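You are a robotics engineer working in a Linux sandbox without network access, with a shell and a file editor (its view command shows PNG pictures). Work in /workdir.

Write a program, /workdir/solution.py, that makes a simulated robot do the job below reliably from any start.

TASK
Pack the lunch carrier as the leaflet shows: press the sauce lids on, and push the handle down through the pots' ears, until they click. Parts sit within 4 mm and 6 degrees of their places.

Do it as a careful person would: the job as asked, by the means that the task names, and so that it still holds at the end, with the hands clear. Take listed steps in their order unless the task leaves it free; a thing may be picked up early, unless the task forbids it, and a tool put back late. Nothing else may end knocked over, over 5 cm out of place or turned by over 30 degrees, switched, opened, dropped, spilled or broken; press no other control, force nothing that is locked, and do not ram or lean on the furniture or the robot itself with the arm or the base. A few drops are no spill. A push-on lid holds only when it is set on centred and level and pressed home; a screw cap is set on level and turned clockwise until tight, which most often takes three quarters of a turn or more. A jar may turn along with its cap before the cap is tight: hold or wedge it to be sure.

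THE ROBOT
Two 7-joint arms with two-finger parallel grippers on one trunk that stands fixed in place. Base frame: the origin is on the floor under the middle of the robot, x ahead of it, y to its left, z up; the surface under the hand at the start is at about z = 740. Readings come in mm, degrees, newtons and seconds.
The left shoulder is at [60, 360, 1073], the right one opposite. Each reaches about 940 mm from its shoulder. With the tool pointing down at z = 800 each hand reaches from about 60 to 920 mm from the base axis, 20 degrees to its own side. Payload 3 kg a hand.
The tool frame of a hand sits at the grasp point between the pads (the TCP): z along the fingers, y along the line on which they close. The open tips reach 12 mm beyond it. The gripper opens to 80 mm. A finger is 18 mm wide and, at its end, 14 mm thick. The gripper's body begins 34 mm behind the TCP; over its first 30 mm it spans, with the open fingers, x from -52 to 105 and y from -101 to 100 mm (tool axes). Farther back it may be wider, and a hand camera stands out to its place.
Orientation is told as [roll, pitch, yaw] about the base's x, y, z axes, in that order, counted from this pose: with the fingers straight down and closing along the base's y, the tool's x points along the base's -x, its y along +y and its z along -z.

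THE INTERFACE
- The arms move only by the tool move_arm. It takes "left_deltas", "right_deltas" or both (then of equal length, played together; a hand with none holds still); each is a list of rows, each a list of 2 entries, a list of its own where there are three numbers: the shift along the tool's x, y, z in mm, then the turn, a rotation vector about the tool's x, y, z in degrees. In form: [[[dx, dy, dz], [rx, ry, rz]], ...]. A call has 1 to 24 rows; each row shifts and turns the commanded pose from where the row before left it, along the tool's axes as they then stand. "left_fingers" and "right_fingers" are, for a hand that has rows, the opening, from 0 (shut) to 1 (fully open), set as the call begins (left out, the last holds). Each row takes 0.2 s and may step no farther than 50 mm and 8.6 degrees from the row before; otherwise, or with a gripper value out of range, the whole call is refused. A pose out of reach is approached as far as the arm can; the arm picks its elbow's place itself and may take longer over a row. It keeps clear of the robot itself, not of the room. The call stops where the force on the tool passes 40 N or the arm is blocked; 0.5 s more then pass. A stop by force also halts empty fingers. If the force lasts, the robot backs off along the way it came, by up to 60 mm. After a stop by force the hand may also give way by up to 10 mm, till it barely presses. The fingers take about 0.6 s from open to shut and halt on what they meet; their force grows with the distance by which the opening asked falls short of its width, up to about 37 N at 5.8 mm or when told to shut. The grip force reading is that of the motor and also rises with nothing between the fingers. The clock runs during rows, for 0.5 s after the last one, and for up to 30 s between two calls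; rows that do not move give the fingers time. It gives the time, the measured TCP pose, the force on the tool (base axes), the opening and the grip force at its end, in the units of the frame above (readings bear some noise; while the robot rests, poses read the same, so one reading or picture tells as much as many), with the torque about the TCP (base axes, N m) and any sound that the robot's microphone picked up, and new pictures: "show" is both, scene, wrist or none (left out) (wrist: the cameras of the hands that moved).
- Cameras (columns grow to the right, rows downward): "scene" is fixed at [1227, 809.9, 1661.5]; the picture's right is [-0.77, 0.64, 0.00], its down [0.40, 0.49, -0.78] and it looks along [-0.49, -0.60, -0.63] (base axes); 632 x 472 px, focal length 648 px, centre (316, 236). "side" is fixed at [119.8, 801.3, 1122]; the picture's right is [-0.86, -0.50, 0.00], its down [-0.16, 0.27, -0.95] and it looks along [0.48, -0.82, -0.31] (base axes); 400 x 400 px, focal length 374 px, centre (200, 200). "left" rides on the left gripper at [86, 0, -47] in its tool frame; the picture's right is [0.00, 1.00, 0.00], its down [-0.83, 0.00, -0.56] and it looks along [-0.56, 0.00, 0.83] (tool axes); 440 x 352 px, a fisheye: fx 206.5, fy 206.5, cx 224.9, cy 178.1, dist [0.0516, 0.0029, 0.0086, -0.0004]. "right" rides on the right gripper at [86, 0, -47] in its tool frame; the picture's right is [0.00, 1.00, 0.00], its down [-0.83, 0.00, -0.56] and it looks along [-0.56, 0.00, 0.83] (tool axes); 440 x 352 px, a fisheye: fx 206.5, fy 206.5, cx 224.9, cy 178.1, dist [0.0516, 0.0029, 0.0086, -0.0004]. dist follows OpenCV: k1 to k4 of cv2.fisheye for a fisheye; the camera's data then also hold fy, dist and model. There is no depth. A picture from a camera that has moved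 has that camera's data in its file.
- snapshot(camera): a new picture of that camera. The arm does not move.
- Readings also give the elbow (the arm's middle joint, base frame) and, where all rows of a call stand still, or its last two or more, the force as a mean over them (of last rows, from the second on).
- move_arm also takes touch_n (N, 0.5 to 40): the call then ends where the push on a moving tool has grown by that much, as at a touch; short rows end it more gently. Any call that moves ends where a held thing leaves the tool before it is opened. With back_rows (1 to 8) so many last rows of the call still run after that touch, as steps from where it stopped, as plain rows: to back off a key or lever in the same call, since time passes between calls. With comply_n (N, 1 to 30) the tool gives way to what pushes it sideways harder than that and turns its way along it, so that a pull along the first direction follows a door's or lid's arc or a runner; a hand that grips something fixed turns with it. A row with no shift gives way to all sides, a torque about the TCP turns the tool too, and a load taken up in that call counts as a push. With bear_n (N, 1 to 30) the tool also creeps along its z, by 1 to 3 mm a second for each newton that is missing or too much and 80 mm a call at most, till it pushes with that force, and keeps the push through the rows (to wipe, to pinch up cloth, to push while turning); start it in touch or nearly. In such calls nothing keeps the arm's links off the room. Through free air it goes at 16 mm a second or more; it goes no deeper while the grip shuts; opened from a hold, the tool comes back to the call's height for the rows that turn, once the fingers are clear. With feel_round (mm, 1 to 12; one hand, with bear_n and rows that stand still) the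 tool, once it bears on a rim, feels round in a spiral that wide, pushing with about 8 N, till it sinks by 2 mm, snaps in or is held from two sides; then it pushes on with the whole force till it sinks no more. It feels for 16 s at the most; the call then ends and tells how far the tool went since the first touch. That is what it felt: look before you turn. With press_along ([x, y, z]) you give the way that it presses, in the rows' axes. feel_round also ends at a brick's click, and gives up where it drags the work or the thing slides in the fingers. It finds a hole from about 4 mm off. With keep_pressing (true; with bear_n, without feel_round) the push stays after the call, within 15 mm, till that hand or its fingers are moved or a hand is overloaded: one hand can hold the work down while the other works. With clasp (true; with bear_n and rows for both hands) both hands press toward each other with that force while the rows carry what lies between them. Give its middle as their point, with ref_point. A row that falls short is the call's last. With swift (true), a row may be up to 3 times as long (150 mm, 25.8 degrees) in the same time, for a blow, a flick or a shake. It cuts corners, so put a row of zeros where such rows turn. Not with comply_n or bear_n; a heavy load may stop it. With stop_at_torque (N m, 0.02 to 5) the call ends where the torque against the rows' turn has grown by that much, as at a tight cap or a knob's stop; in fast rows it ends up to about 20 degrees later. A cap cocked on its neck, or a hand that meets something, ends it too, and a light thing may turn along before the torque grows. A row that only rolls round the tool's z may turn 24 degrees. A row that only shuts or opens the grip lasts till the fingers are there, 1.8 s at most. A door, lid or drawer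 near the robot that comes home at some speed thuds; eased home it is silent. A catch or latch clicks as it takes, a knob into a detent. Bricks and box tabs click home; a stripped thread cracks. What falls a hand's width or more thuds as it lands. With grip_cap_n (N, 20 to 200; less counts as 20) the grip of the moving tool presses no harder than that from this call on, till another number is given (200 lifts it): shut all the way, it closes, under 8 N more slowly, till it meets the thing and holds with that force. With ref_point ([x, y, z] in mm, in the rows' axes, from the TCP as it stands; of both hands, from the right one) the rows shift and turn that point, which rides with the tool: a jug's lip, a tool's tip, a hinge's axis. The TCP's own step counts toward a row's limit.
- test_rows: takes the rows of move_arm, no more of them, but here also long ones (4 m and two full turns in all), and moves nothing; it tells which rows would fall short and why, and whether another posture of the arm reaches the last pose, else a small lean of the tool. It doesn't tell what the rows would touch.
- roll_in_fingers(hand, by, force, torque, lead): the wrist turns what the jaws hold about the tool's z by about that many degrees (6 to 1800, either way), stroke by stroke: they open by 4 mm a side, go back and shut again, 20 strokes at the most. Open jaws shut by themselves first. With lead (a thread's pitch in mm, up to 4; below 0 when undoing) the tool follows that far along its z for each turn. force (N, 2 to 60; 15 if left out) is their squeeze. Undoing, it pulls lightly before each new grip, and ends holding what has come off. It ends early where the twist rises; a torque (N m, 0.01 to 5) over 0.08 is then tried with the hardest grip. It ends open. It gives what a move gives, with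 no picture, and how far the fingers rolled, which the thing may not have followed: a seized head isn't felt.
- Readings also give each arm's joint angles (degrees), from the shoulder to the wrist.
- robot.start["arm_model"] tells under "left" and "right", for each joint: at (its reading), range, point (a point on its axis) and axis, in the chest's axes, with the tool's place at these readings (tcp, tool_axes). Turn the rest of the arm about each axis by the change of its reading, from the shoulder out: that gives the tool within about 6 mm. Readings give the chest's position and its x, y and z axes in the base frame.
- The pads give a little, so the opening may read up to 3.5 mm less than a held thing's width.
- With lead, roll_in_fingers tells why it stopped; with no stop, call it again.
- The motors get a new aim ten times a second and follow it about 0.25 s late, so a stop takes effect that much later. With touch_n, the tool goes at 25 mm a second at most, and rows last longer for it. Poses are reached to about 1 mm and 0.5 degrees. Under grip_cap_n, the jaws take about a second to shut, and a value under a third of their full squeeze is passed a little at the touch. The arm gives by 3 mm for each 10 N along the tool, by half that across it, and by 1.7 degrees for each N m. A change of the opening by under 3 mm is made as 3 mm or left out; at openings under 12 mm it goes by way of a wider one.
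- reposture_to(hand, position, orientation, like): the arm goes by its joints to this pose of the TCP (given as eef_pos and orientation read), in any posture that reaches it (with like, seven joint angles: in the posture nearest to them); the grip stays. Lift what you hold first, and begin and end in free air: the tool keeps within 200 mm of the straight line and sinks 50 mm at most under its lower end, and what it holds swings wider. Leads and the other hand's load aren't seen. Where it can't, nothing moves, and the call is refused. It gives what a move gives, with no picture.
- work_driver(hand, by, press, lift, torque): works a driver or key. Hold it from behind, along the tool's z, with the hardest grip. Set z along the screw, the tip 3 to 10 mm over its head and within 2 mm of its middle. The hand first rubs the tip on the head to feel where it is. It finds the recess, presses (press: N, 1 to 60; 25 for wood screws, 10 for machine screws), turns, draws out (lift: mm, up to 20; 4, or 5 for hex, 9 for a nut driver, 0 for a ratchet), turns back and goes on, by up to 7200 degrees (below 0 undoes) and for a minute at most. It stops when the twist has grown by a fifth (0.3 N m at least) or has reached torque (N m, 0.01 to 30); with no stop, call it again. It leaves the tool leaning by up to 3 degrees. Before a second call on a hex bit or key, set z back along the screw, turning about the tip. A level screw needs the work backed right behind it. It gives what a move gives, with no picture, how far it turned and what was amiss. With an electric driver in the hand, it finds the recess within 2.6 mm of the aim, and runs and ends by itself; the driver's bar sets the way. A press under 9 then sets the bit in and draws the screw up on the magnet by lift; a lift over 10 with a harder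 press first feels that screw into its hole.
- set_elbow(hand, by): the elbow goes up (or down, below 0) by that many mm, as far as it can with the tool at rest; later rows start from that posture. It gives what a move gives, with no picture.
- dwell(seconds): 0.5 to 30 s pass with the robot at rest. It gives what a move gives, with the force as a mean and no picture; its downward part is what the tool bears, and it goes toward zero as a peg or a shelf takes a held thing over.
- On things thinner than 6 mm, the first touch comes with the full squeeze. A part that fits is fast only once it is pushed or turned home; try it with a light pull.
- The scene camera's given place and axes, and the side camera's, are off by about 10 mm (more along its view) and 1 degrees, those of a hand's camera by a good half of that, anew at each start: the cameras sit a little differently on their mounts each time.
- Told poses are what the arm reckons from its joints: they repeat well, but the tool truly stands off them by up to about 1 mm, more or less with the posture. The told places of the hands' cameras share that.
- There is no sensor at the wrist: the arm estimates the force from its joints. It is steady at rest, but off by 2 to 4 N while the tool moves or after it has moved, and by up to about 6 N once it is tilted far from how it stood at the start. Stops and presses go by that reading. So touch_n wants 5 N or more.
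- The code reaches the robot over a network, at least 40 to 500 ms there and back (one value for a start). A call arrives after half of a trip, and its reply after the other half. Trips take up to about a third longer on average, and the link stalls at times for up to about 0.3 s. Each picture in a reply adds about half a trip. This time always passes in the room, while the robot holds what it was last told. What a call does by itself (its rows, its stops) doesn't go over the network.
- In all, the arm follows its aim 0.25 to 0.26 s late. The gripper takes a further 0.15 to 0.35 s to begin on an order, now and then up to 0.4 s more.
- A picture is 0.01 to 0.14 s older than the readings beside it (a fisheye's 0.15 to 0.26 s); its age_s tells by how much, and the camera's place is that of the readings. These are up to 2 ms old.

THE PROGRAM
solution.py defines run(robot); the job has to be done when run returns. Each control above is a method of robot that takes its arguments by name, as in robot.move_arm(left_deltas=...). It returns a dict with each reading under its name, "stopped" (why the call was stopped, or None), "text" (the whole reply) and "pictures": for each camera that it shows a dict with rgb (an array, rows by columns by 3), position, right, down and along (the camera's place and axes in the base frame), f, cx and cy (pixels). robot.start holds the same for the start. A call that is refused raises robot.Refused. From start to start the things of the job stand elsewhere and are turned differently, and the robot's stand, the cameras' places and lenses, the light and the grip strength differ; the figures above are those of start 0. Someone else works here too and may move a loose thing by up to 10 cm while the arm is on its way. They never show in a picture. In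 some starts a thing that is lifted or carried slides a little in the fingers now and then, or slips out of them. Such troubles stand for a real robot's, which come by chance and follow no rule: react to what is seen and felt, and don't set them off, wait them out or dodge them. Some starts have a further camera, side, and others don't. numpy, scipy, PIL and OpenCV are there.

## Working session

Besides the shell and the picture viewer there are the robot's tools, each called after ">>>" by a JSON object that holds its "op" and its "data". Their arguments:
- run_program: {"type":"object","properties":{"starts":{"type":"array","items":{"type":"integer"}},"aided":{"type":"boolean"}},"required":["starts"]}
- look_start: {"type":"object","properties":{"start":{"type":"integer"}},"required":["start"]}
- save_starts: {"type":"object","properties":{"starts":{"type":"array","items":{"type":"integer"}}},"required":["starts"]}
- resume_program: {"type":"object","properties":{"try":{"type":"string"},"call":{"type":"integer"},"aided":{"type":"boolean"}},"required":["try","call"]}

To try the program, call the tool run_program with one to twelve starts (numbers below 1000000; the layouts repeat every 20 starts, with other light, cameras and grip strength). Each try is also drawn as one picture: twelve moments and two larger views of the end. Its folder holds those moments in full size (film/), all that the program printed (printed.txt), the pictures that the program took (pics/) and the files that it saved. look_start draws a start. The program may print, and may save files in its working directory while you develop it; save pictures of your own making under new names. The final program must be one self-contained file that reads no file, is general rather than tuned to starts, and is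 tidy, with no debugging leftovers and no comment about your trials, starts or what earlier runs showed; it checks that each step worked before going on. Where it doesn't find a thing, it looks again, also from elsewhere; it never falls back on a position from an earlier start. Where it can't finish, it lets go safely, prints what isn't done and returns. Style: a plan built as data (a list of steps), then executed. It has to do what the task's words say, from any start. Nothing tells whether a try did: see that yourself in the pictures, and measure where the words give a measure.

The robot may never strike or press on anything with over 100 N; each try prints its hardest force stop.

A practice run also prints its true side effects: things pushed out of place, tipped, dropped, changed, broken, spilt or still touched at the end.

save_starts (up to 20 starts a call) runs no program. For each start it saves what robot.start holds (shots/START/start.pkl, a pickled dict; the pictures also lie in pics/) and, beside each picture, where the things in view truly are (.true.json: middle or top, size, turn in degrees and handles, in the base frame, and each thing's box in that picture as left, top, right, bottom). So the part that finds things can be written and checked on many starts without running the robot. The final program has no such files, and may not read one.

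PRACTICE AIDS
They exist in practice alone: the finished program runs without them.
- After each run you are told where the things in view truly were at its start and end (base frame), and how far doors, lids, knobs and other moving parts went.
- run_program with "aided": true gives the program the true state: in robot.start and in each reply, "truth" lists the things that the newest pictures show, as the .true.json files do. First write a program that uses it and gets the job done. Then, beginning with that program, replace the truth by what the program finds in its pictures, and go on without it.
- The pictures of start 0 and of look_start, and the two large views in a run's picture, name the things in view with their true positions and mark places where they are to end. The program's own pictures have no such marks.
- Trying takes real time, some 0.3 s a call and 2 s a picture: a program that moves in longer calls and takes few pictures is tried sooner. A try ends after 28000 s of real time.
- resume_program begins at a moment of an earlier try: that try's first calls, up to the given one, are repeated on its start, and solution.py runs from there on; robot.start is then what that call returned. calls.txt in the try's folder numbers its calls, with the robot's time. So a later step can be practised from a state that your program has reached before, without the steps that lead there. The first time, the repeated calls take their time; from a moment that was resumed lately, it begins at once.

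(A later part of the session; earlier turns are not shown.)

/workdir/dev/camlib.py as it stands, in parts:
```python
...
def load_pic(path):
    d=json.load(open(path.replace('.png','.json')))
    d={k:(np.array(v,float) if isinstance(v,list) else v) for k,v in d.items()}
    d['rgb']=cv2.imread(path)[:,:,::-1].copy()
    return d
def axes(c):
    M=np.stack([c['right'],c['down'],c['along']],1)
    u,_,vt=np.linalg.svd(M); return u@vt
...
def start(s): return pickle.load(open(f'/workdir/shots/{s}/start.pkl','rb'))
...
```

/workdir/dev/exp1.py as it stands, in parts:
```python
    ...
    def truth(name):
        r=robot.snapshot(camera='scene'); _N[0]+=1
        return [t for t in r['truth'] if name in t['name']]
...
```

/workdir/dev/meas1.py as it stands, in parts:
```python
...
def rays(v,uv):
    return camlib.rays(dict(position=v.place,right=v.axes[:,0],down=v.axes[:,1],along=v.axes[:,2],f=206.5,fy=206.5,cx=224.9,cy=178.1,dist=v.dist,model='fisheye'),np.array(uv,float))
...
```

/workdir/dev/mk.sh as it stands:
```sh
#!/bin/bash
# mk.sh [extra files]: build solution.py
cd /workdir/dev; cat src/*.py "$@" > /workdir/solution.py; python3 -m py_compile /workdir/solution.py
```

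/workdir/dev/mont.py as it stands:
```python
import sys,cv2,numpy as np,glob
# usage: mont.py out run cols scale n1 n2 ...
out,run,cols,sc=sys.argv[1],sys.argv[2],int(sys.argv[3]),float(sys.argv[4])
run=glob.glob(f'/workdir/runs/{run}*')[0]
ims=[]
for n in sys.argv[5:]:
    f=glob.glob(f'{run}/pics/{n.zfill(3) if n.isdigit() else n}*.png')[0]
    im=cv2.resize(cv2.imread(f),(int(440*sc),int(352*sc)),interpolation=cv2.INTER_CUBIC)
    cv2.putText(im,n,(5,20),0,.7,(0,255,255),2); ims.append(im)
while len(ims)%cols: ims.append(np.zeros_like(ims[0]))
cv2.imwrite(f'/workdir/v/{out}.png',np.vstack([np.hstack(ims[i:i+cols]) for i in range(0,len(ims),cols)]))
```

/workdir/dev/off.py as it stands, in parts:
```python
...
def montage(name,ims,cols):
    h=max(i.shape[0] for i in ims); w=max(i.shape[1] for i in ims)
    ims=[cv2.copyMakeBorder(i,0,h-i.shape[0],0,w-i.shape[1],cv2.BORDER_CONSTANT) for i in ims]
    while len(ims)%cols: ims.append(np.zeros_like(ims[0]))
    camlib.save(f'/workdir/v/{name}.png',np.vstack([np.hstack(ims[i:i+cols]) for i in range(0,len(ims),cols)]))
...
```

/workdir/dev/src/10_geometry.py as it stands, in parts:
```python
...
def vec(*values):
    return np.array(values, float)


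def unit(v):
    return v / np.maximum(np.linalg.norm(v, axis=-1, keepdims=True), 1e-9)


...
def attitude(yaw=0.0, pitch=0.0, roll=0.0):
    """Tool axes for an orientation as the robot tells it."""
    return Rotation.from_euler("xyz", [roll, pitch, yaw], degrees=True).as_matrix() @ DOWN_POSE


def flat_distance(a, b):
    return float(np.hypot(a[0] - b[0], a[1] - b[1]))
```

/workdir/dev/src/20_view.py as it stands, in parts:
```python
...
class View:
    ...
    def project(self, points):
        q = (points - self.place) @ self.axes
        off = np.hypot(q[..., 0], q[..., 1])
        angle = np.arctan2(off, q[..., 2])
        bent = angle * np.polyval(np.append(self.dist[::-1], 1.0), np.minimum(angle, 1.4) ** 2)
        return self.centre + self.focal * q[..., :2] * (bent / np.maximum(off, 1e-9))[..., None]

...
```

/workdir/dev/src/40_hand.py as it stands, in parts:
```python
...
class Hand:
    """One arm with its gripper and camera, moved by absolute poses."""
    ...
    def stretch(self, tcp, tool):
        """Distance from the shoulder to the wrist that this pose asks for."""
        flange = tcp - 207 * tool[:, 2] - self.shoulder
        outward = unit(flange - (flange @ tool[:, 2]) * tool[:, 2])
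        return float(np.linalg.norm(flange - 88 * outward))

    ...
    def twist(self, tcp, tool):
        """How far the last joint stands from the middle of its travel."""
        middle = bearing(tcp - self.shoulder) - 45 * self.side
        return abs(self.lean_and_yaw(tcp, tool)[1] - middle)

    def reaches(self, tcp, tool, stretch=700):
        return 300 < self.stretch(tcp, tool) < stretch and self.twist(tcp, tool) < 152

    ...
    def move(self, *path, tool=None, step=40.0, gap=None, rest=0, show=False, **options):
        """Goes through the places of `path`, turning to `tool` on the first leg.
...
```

View /workdir/v/a.png

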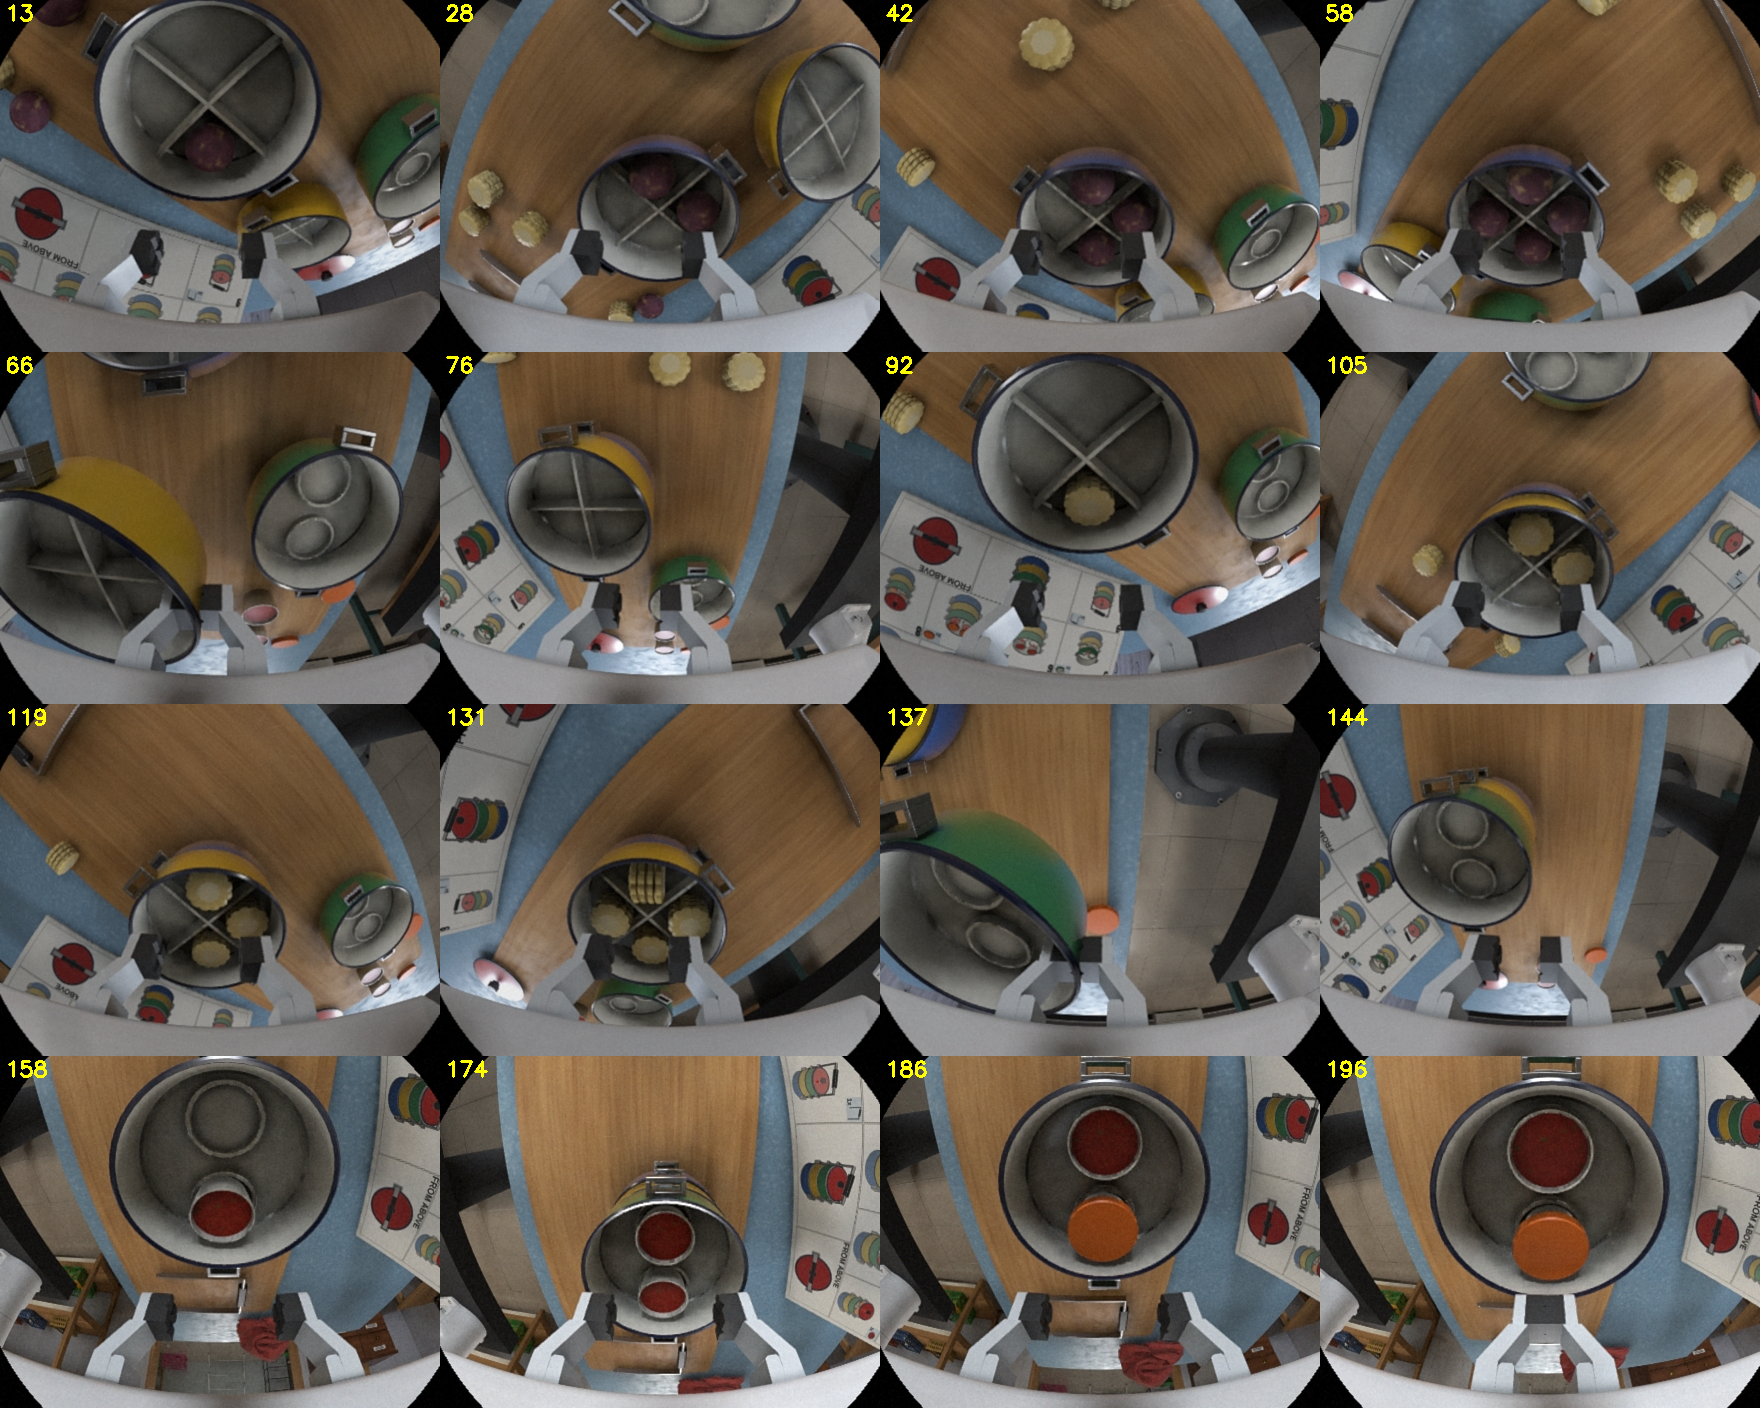

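View /workdir/start0/pics/000_scene.png

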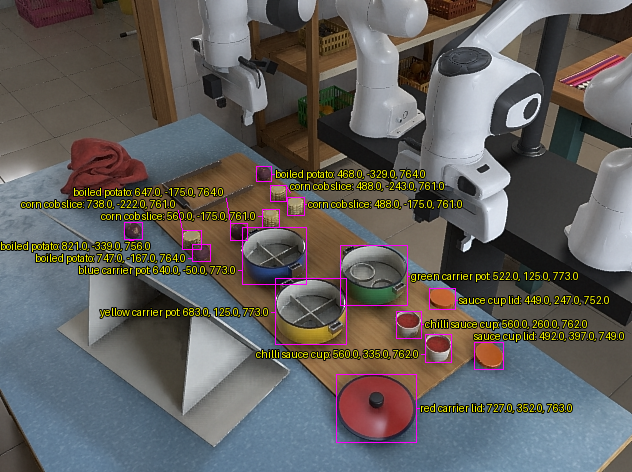

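```bash
cd /workdir; ls runs/003_start0/pics | head -80 | tr '\n' ' '; python3 dev/mont.py a 003_start0 2 2 8 11 13 15; cat dev/camlib.py dev/base.py; head -c 2500 v/truth.txt
```

```text
000_left.json 000_left.png 000_right.json 000_right.png 000_scene.json 000_scene.png 000_side.json 000_side.png 002_right.json 002_right.png 003_right.json 003_right.png 005_right.json 005_right.png 006_right.json 006_right.png 007_right.json 007_right.png 008_right.json 008_right.png 010_right.json 010_right.png 011_right.json 011_right.png 012_right.json 012_right.png 013_right.json 013_right.png 015_right.json 015_right.png 016_right.json 016_right.png 019_right.json 019_right.png 020_right.json 020_right.png 021_right.json 021_right.png 023_right.json 023_right.png 024_right.json 024_right.png 025_right.json 025_right.png 028_left.json 028_left.png 029_left.json 029_left.png 031_left.json 031_left.png 032_left.json 032_left.png 033_left.json 033_left.png import json, pickle, glob, numpy as np, cv2
def load_pic(path):
    d=json.load(open(path.replace('.png','.json')))
    d={k:(np.array(v,float) if isinstance(v,list) else v) for k,v in d.items()}
    d['rgb']=cv2.imread(path)[:,:,::-1].copy()
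    return d
def axes(c):
    M=np.stack([c['right'],c['down'],c['along']],1)
    u,_,vt=np.linalg.svd(M); return u@vt
def project(c,P):
    P=np.asarray(P,float); q=(P-c['position'])@axes(c)
    if c.get('model')=='fisheye':
        r=np.hypot(q[...,0],q[...,1]); th=np.arctan2(r,q[...,2]); k=c['dist']; t2=th*th
        d=th*(1+t2*(k[0]+t2*(k[1]+t2*(k[2]+t2*k[3]))))/np.maximum(r,1e-9)
        return np.stack([c['cx']+c['f']*q[...,0]*d, c['cy']+c['fy']*q[...,1]*d],-1)
    return np.stack([c['cx']+c['f']*q[...,0]/q[...,2], c['cy']+c['f']*q[...,1]/q[...,2]],-1)
def rays(c,uv):
    uv=np.asarray(uv,float); x=(uv[...,0]-c['cx'])/c['f']; y=(uv[...,1]-c['cy'])/c.get('fy',c['f'])
    if c.get('model')=='fisheye':
        d=np.hypot(x,y); th=d.copy(); k=c['dist']
        for _ in range(12):
            t2=th*th; th=d/(1+t2*(k[0]+t2*(k[1]+t2*(k[2]+t2*k[3]))))
        s=np.sin(th)/np.maximum(d,1e-9); q=np.stack([x*s,y*s,np.cos(th)],-1)
    else:
        q=np.stack([x,y,np.ones_like(x)],-1); q/=np.linalg.norm(q,axis=-1,keepdims=True)
    return q@axes(c).T
def on_plane(c,uv,z):
    r=rays(c,uv); return c['position']+r*((z-c['position'][2])/r[...,2])[...,None]
def tri(obs):
    A=np.zeros((3,3)); b=np.zeros(3)
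    for c,uv in obs:
        r=rays(c,np.array(uv,float)); M=np.eye(3)-np.outer(r,r); A+=M; b+=M@c['position']
    return np.linalg.solve(A,b)
def plane_view(c,o,ex,ey,w,h,res):
    gx,gy=np.meshgrid(np.arange(0,w,res),np.arange(0,h,res))
    uv=project(c,np.asarray(o)+gx[...,None]*np.asarray(ex)+gy[...,None]*np.asarray(ey)).astype(np.float32)
    return cv2.remap(c['rgb'],uv[...,0],uv[...,1],cv2.INTER_CUBIC)
def save(name,rgb): cv2.imwrite(name,np.ascontiguousarray(rgb[:,:,::-1]))
def truth(s):
    th={}
    for f in glob.glob(f'/workdir/shots/{s}/pics/*.true.json'):
        for t in json.load(open(f))['things']: th[(t['name'],tuple(t['centre']))]=t
    return [th[k] for k in sorted(th)]
def start(s): return pickle.load(open(f'/workdir/shots/{s}/start.pkl','rb'))
def top_view(c,cx,cy,z,w,h,res,grid=10):
    # picture right = +y, picture down = +x
    im=plane_view(c,[cx-h/2,cy-w/2,z],[0,1,0],[1,0,0],w,h,res).copy()
    if grid:
        for g in np.arange(-(w//2//grid)*grid,w/2+1,grid):
            for k in np.arange(-(h//2//grid)*grid,h/2+1,grid):
                cv2.circle(im,(int(round((g+w/2)/res)),int(round((k+h/2)/res))),2 if (g==0 or k==0) else 1,(0,255,255),-1)
    return im
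import numpy as np, pickle
from scipy.spatial.transform import Rotation as Rot
DOWN=np.diag([-1.,1.,-1.])
def rot(roll=0,pitch=0,yaw=0): return Rot.from_euler('xyz',[roll,pitch,yaw],degrees=True).as_matrix()@DOWN
class Arms:
    def __init__(s,robot): s.robot=robot; s.last=robot.start
    def pose(s,h): return np.array(s.last[h+'_eef_pos']), rot(*s.last[h+'_orientation'])
    def rows(s,p,R,q,Q,step=40,turn=8):
        rv=Rot.from_matrix(R.T@Q).as_rotvec(degrees=True)
        n=max(1,int(np.ceil(np.linalg.norm(q-p)/step)),int(np.ceil(np.linalg.norm(rv)/turn)))
        out=[]
        for i in range(n):
            Ri=R@Rot.from_rotvec(rv*i/n,degrees=True).as_matrix()
            out.append([(Ri.T@(q-p)/n).tolist(),(rv/n).tolist()])
        return out
    def go(s,h,q,Q=None,step=40,turn=8,fingers=None,show=None,wait=0,tag='',**kw):
        p,R=s.pose(h); q=np.array(q,float); Q=R if Q is None else Q
        rows=s.rows(p,R,q,Q,step,turn)+[[[0,0,0],[0,0,0]]]*wait
        while rows:
            a={h+'_deltas':rows[:24]}; rows=rows[24:]
            if fingers is not None: a[h+'_fingers']=fingers
            if show and not rows: a['show']=show
            s.last=s.robot.move_arm(**a,**kw)
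            if s.last['stopped']: break
        L=s.last
        print(tag,h,'t',L['t'],'aim',np.round(q,1),'at',L[h+'_eef_pos'],L[h+'_orientation'],'F',L[h+'_force'],'T',L[h+'_torque'],'gap',L[h+'_finger_gap'],L[h+'_grasp_force'],'J',L[h+'_joint angles'],L['stopped'],{k:v for k,v in L.items() if 'sound' in k})
        return L
--- 0 [553.6, 300.9, 1013.7] [606.2, -212.4, 1035.1] [-0.2, 0.0, 1072.8] ['scene', 'right', 'left', 'side']
   blue carrier pot [640.0, -50.0, 773.0] [158.0, 132.0, 50.0] -90.0 0 [748.0, 798.0]
   boiled potato [468.0, -329.0, 764.0] [38.0, 39.0, 33.0] 87.0 0 [748.0, 781.0]
   boiled potato [647.0, -175.0, 764.0] [38.0, 39.0, 33.0] 10.0 0 [748.0, 781.0]
   boiled potato [747.0, -167.0, 764.0] [38.0, 39.0, 33.0] 87.0 0 [748.0, 781.0]
   boiled potato [821.0, -339.0, 756.0] [38.0, 39.0, 33.0] 177.0 180 [740.0, 773.0]
   chilli sauce cup [560.0, 260.0, 762.0] [46.0, 46.0, 28.0] -90.0 0 [748.0, 776.0]
   chilli sauce cup [560.0, 335.0, 762.0] [46.0, 46.0, 28.0] -90.0 0 [748.0, 776.0]
   corn cob slice [488.0, -243.0, 761.0] [38.0, 38.0, 26.0] -90.0 0 [748.0, 774.0]
   corn cob slice [488.0, -175.0, 761.0] [38.0, 38.0, 26.0] -90.0 0 [748.0, 774.0]
   corn cob slice [560.0, -175.0, 761.0] [38.0, 38.0, 26.0] -90.0 0 [748.0, 774.0]
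   corn cob slice [738.0, -222.0, 761.0] [38.0, 38.0, 26.0] 3.0 0 [748.0, 774.0]
   green carrier pot [522.0, 125.0, 773.0] [158.0, 132.0, 50.0] -90.0 0 [748.0, 798.0]
   red carrier lid [727.0, 352.0, 763.0] [132.0, 132.0, 31.0] 135.0 0 [748.0, 779.0]
   sauce cup lid [449.0, 247.0, 752.0] [51.0, 51.0, 9.0] -78.0 0 [748.0, 757.0]
   sauce cup lid [492.0, 397.0, 749.0] [51.0, 51.0, 9.0] 92.0 10 [740.0, 758.0]
   yellow carrier pot [683.0, 125.0, 773.0] [158.0, 132.0, 50.0] -90.0 0 [748.0, 798.0]
--- 1 [557.1, 334.1, 1032.0] [514.1, -159.6, 1100.1] [-0.0, -0.0, 1073.0] ['scene', 'right', 'left', 'side']
   blue carrier pot [640.0, -100.0, 773.0] [158.0, 132.0, 50.0] -90.0 0 [748.0, 798.0]
   boiled potato [646.0, -292.0, 764.0] [38.0, 39.0, 33.0] 60.0 0 [748.0, 781.0]
   boiled potato [647.0, -225.0, 764.0] [38.0, 39.0, 33.0] 10.0 0 [748.0, 781.0]
   boiled potato [718.0, -293.0, 764.0] [38.0, 39.0, 33.0] -40.0 0 [748.0, 781.0]
   boiled potato [816.0, -444.0, 756.0] [38.0, 39.0, 33.0] -4.0 180 [740.0, 773.0]
   chilli sauce cup [526.0, 343.0, 759.0] [46.0, 46.0, 28.0] -164.0 15 [738.0, 780.0]
   chilli sauce cup [560.0, 210.0, 762.0] [46.0, 46.0, 28.0] -90.0 0 [748.0, 776.0]
   corn cob slice [491.0, -324.0, 761.0] [38.0, 38.0, 26.0] 170.0 0 [748.0, 774.0]
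   corn cob slice [499.0, -195.0, 761.0] [38.0, 38.0, 26.0] 29.0 0 [748.0, 774.0]
   corn cob slice [550.0, -280.0, 761.0] [38.0, 38.0, 26.0] 88.0 0 [748.0, 774.0]
   corn cob slice [779.0, -367.0, 753.0] [38.0, 38.0, 26.0] -13.0 0 [740.0, 766.0]
   green carrier pot [469.0, 10.0, 773
```

View /workdir/v/a.png

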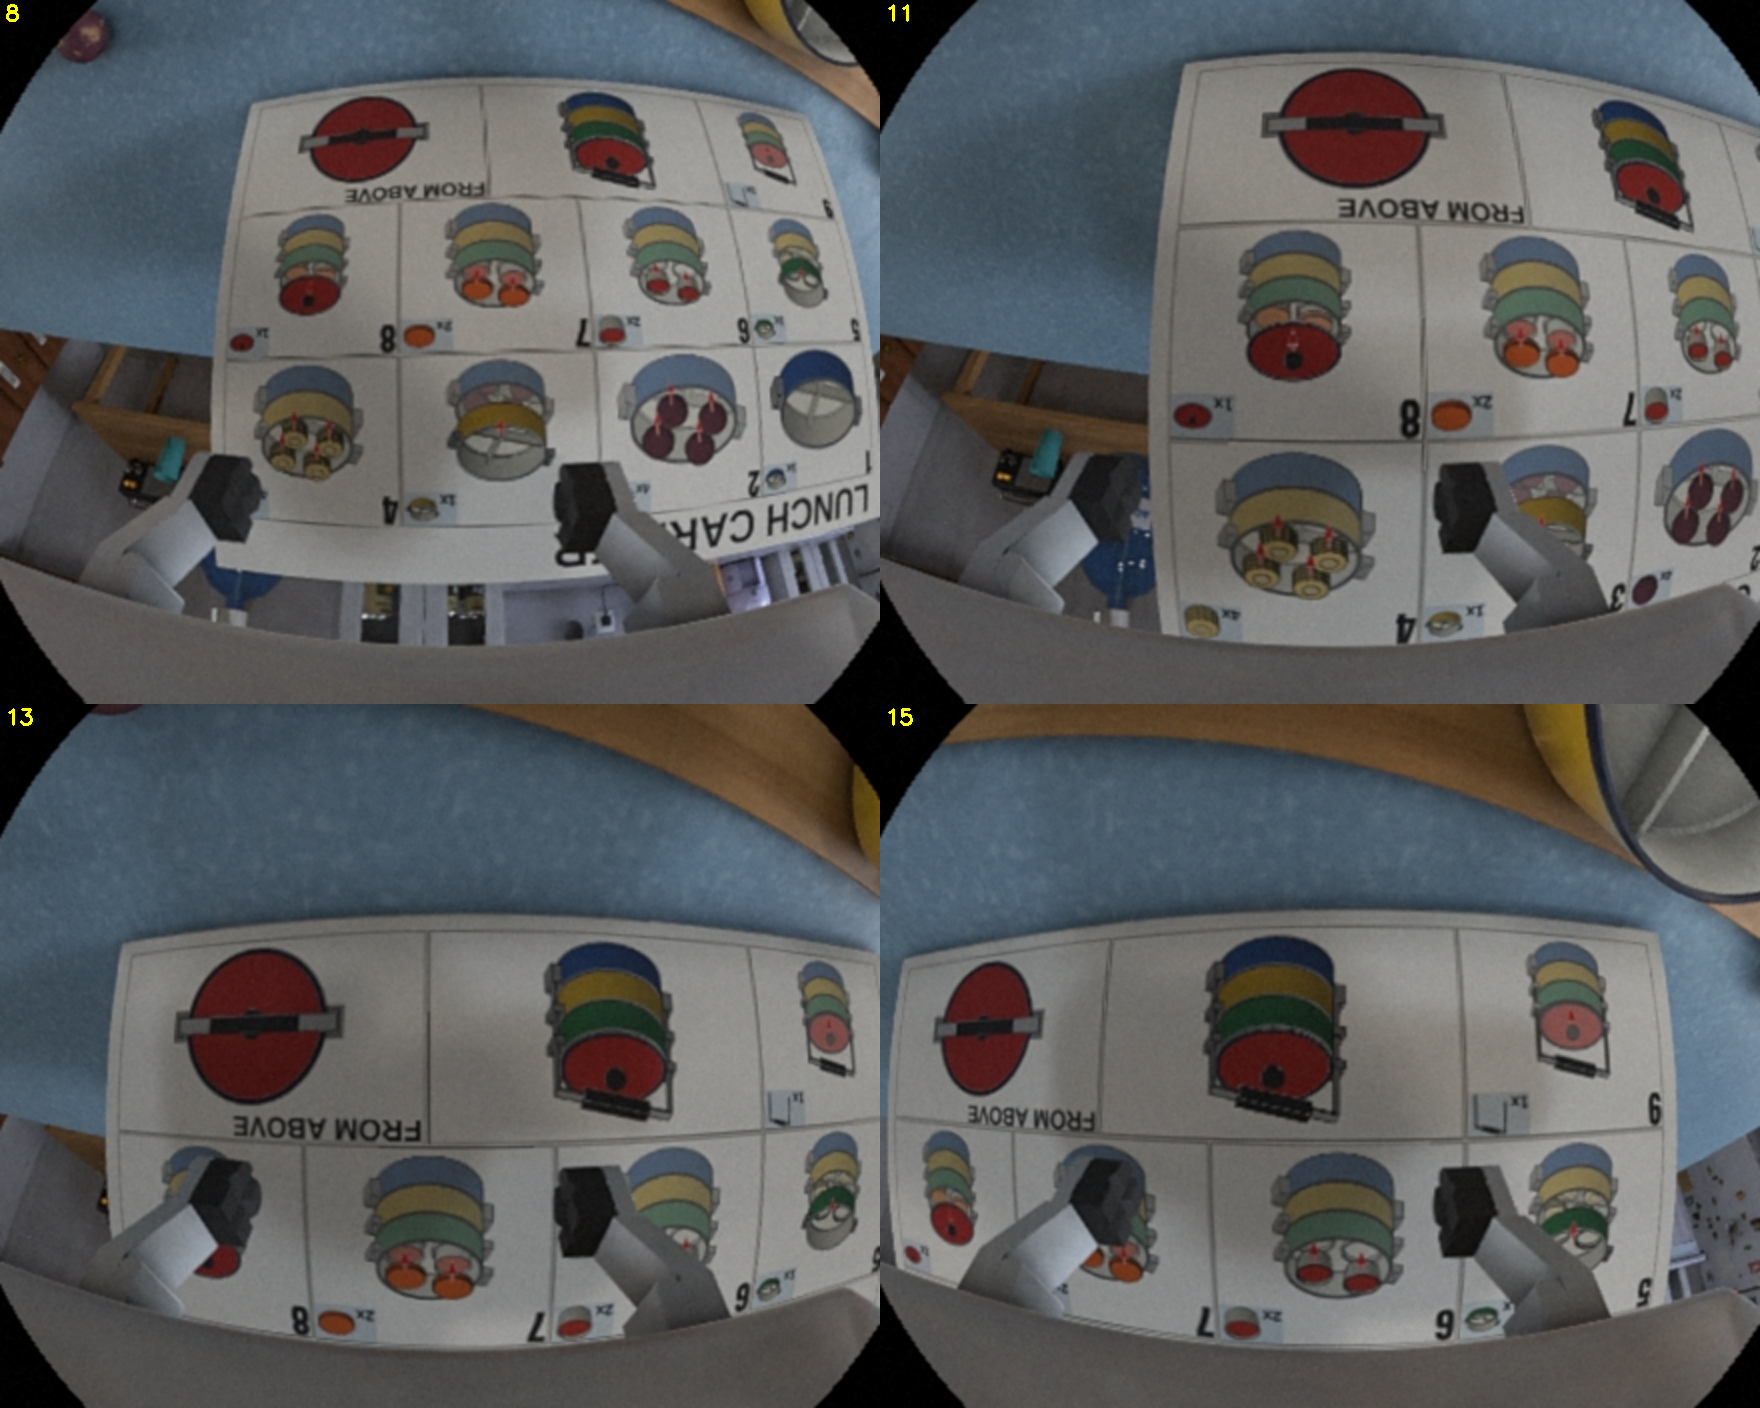

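```bash
cd /workdir/dev; cat > leaf.py <<'E'
from off import *
def rect(n,corners,w,h):
    c=camlib.load_pic(f'/workdir/runs/003_start0/pics/{n:03d}_right.png')
    r=camlib.rays(c,np.array(corners,float))@camlib.axes(c)
    p=(r[:,:2]/r[:,2:]).astype(np.float32)
    H=cv2.getPerspectiveTransform(np.float32([[0,0],[w,0],[w,h],[0,h]]),p)
    g=np.stack(np.meshgrid(np.arange(w),np.arange(h)),-1).astype(np.float32)
    q=cv2.perspectiveTransform(g,H); q=np.concatenate([q,np.ones_like(q[...,:1])],-1)
    uv=camlib.project(c,c['position']+q@camlib.axes(c).T).astype(np.float32)
    im=cv2.remap(c['rgb'],uv[...,0],uv[...,1],cv2.INTER_LANCZOS4)
    return np.clip(im*1.6,0,255).astype(np.uint8)
a=rect(8,np.array([[878,470],[218,515],[226,220],[845,222]])/2-.25,2400,1000)
b=rect(11,np.array([[1422-880,640],[1170-880,612],[1170-880,441],[1424-880,442]])/2-.25,800,700)
montage('a',[a[:560,550:1250],a[:560,1750:2400],b],3)
E
python3 leaf.py
```

```text
(no output)
```

View /workdir/v/a.png

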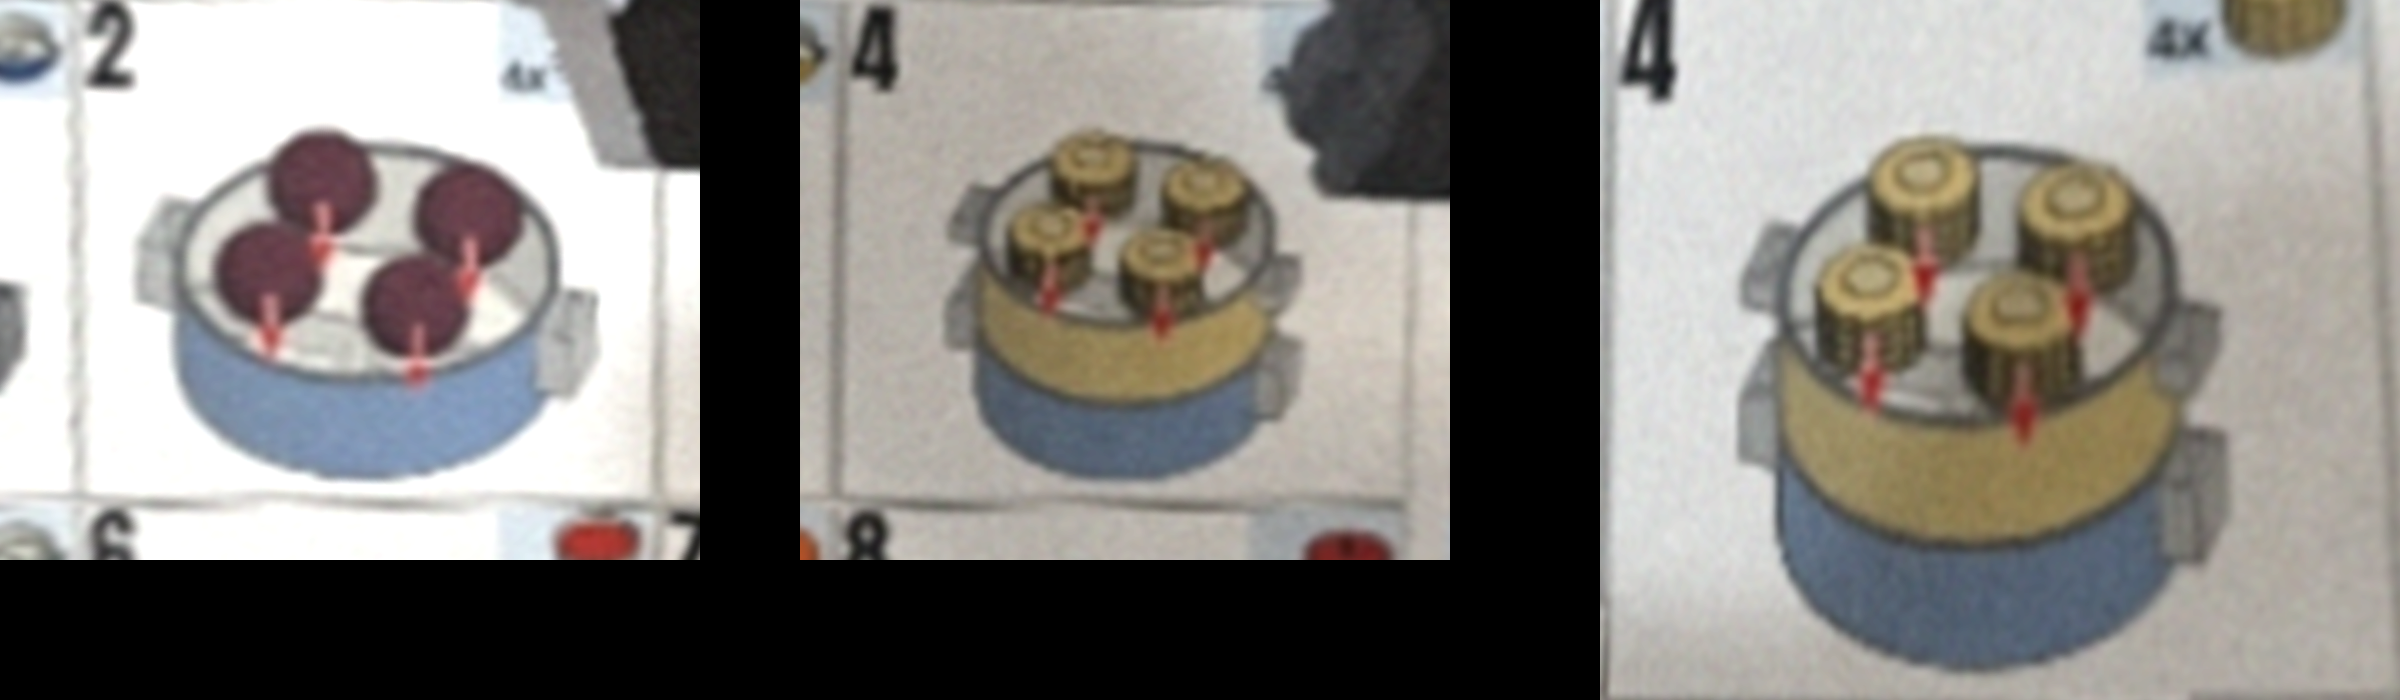

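```bash
cd /workdir/dev; cat > q.py <<'E'
from off import *
for s in range(20):
    T=camlib.truth(s)
    print(s,[(t['name'].split()[-1][:4]+('R' if 'red' in t['name'] else ''),*[int(c) for c in t['centre']],t['tilt']) for t in T if t['tilt'] not in(0,180)], [(t['name'][0],int(t['centre'][0]),int(t['centre'][1]),int(t['yaw'])) for t in T if t['name'].endswith('pot')], len(T))
m=camlib.start(0)['arm_model']['right']
print(m)
E
python3 q.py
```

```text
0 [('lid', 492, 397, 749, 10)] [('b', 640, -50, -90), ('g', 522, 125, -90), ('y', 683, 125, -90)] 16
1 [('cup', 526, 343, 759, 15), ('lid', 447, 331, 749, 11), ('lid', 629, 331, 752, 17)] [('b', 640, -100, -90), ('g', 469, 10, 89), ('y', 683, 75, -90)] 16
2 [('slic', 763, -373, 759, 29), ('lid', 456, 371, 751, 14)] [('b', 678, -46, 178), ('g', 521, 124, -90), ('y', 682, 124, -90)] 16
3 [('cup', 458, 344, 758, 14)] [('b', 640, -100, -90), ('g', 470, -44, -69), ('y', 683, 75, -90)] 16
4 [('lidR', 699, 295, 762, 6)] [('b', 640, -150, -90), ('g', 486, -11, 92), ('y', 683, 25, -90)] 16
5 [] [('b', 640, -150, -90), ('g', 522, 25, -90), ('y', 683, 25, -90)] 16
6 [] [('b', 640, -150, -90), ('g', 522, 25, -90), ('y', 683, 25, -90)] 16
7 [('pota', 776, -390, 757, 3)] [('b', 640, -50, -90), ('g', 474, 105, -100), ('y', 683, 125, -90)] 16
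8 [('lid', 477, 179, 749, 10)] [('b', 642, -269, -90), ('g', 523, -95, -90), ('y', 684, -94, -90)] 16
9 [('pota', 825, -345, 757, 162), ('lid', 454, 397, 749, 10)] [('b', 606, -58, -170), ('g', 522, 125, -90), ('y', 683, 125, -90)] 16
10 [('lid', 478, 234, 751, 15)] [('b', 640, -200, -90), ('g', 522, -25, -90), ('y', 683, -25, -90)] 16
11 [] [('b', 640, -200, -90), ('g', 522, -25, -90), ('y', 683, -25, -90)] 16
12 [('cup', 569, 392, 759, 16), ('lid', 436, 260, 751, 16)] [('b', 640, -50, -90), ('g', 522, 125, -90), ('y', 683, 125, -90)] 16
13 [('pota', 828, -447, 758, 130), ('cup', 564, 289, 759, 17), ('lidR', 773, 209, 762, 6)] [('b', 640, -150, -90), ('g', 522, 25, -90), ('y', 683, 25, -90)] 16
14 [('lidR', 762, 328, 763, 8), ('lid', 447, 376, 750, 12)] [('b', 585, -46, -178), ('g', 522, 125, -90), ('y', 683, 125, -90)] 16
15 [('cup', 566, 393, 758, 15), ('slic', 771, -336, 757, 18), ('lid', 440, 262, 752, 18), ('lid', 495, 396, 749, 11)] [('b', 640, -50, -90), ('g', 522, 125, -90), ('y', 683, 125, -90)] 16
16 [('lidR', 770, 352, 762, 7), ('lid', 428, -68, 750, 12)] [('b', 640, -50, -90), ('g', 481, 96, -84), ('y', 683, 125, -90)] 16
17 [('slic', 777, -489, 757, 17)] [('b', 587, -205, -172), ('g', 490, -24, -92), ('y', 684, -20, -90)] 16
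18 [('pota', 827, -333, 757, 130), ('cup', 485, 390, 759, 17), ('lidR', 685, 394, 762, 6)] [('b', 640, -50, -90), ('g', 522, 125, -90), ('y', 683, 125, -90)] 16
19 [('lidR', 696, 196, 762, 6), ('lid', 430, 50, 750, 13)] [('b', 640, -250, -90), ('g', 522, -75, -90), ('y', 683, -75, -90)] 16
{'at': [10.11, 5.08, 5.15, 117.69, -0.56, 57.2, 15.47], 'range': [[-164.0, 164.0], [-99.0, 99.0], [-164.0, 164.0], [6.0, 174.0], [-164.0, 164.0], [-33.0, 179.0], [-209.0, 119.0]], 'point': [[60.0, -360.0, 0.0], [60.0, -360.0, 0.0], [87.5, -355.1, 314.8], [166.8, -333.4, 307.5], [521.2, -235.8, 169.2], [521.2, -235.8, 169.2], [606.1, -212.2, 62.3]], 'axis': [[0.0, 0.0, 1.0], [-0.1756, 0.9845, 0.0], [0.0871, 0.0155, 0.9961], [-0.2628, 0.9648, 0.0079], [0.8104, 0.2252, -0.5409], [-0.2679, 0.9634, -0.0003], [0.001, 0.0, -1.0]], 'slides': [False, False, False, False, False, False, False], 'tcp': [606.2, -212.2, -37.7], 'tool_axes': [[-1.0, -0.0012, -0.001], [-0.0012, 1.0, 0.0], [0.001, 0.0, -1.0]]}
```

```bash
cd /workdir/dev; cat > devlog.py <<'E'


import pickle as _pk, time as _time
_LOG=open('log.txt','w')
def log(*a):
    np.set_printoptions(precision=1,suppress=True,linewidth=200)
    print(*a,file=_LOG,flush=True)
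class _Rec:
    def __init__(s,robot):
        s.robot=robot; s.start=robot.start; s.Refused=robot.Refused; s.n=0; s.f=open('replies.pkl','wb'); s.dump('start',{},s.start)
    def dump(s,name,kw,r):
        q=dict(r)
        if q.get('pictures'): q['pictures']={c:{k:v for k,v in p.items() if k!='rgb'} for c,p in q['pictures'].items()}
        _pk.dump((s.n,name,kw,q),s.f); s.f.flush()
    def __getattr__(s,name):
        def f(**o):
            s.n+=1
            try: r=getattr(s.robot,name)(**o)
            except s.Refused as e:
                log(f'   #{s.n} REFUSED',name,e); raise
            s.dump(name,o,r)
            extra=[l[:150] for l in r['text'].split('\n') if not l.startswith(('t:','chest','left_','right_')) and 'allow a turn' not in l]
            h='left' if 'left_deltas' in o or o.get('hand')=='left' else 'right'
            if h+'_eef_pos' in r and name!='snapshot':
                log(f"   #{s.n} {h[0]} t{r['t']:.0f} n{len(o.get(h+'_deltas',[]))}",'' if name=='move_arm' else name,{k.replace(h+'_',''):(round(v,2) if isinstance(v,float) else v) for k,v in o.items() if 'deltas' not in k} or '',r[h+'_eef_pos'],r[h+'_orientation'],'F',r[h+'_force'],'g',r[h+'_finger_gap'],r[h+'_grasp_force'],*(['J',np.round(r[h+'_joint angles']).astype(int)] if abs(r[h+'_orientation'][0])+abs(r[h+'_orientation'][1])>33 else []),*extra)
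            else: log(f'   #{s.n}',name,*extra)
            return r
        return f
_run=run
def run(robot):
    t=_time.process_time()
    try: _run(_Rec(robot))
    finally: log('cpu',round(_time.process_time()-t,1))
E
cat > exp2.py <<'E'

EYE=vec(86,0,-47); GAZE=unit(vec(-0.56,0,0.83))
def run(robot):
    sh={'reply':robot.start,'heard':0}
    R,L=Hand(robot,'right',sh),Hand(robot,'left',sh)
    T=robot.start['truth']
    pots=[vec(*t['centre']) for t in T if t['name'].endswith('pot')]
    C=np.mean(pots,0); C[2]=796
    park=lambda h:h.move((480,520*h.side,1040),tool=attitude(0))
    for h,ys in ((R,(-140,-360,-580)),(L,(-20,180,380))):
        for y in ys:
            log('TAG survey'); h.move((620,y,1010),tool=attitude(0,15),show=True)
    rng=np.random.default_rng(int(C[1]*C[1]))
    for h in (L,R):
        if h is L: park(R)
        s=h.side
        for yaw,pitch,roll,d in ((60*s,0,0,250),(0,25,0,230),(0,0,-25*s,250),(0,-15,0,270),(-70*s,0,0,250),(-140*s,0,0,250)):
            Q=attitude(yaw,pitch,roll); p=C-d*(Q@GAZE)-Q@EYE
            log('TAG cal',h.stretch(p,Q),h.twist(p,Q)); h.move(p,tool=Q,show=True)
        for t in sorted(T,key=lambda t:t['centre'][1]*-s):
            c=vec(*t['centre'])
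            if (h is R)!=('potato' in t['name'] or 'corn' in t['name'] or 'blue' in t['name']): continue
            yaw=rng.uniform(-40,40) if c[0]>700 else rng.uniform(-70,70)
            Q=attitude(yaw,-8 if c[0]>750 else 0)
            if not h.reaches(c,Q,712): continue
            h.move((*h.aim[:2],max(h.aim[2],910)),gap=62)
            log('TAG A',t['name'],c); h.move((*c[:2],910),tool=Q,show=True)
            if t['name'].endswith('pot'): continue
            low=c[2]+(45 if c[0]<745 and min(flat_distance(c,p) for p in pots)>105 else 62)
            log('TAG B',t['name'],c); h.move((*c[:2],low),show=True,touch_n=None) if False else h.move((*c[:2],low),show=True)
        h.move((*h.aim[:2],930))
        if h is L: park(h)
    y0=[p for p,t in zip(pots,[t for t in T if t['name'].endswith('pot')]) if 'yellow' in t['name']][0][1]-175
    for p,yaw in (((620,y0-340,930),0),((660,y0-266,830),0)):
        log('TAG handle'); R.move((*R.aim[:2],930)); R.move((*p[:2],930),p,tool=attitude(yaw),show=True)
    R.move((*R.aim[:2],950))
E
./mk.sh exp2.py devlog.py
```

```text
(no output)
```

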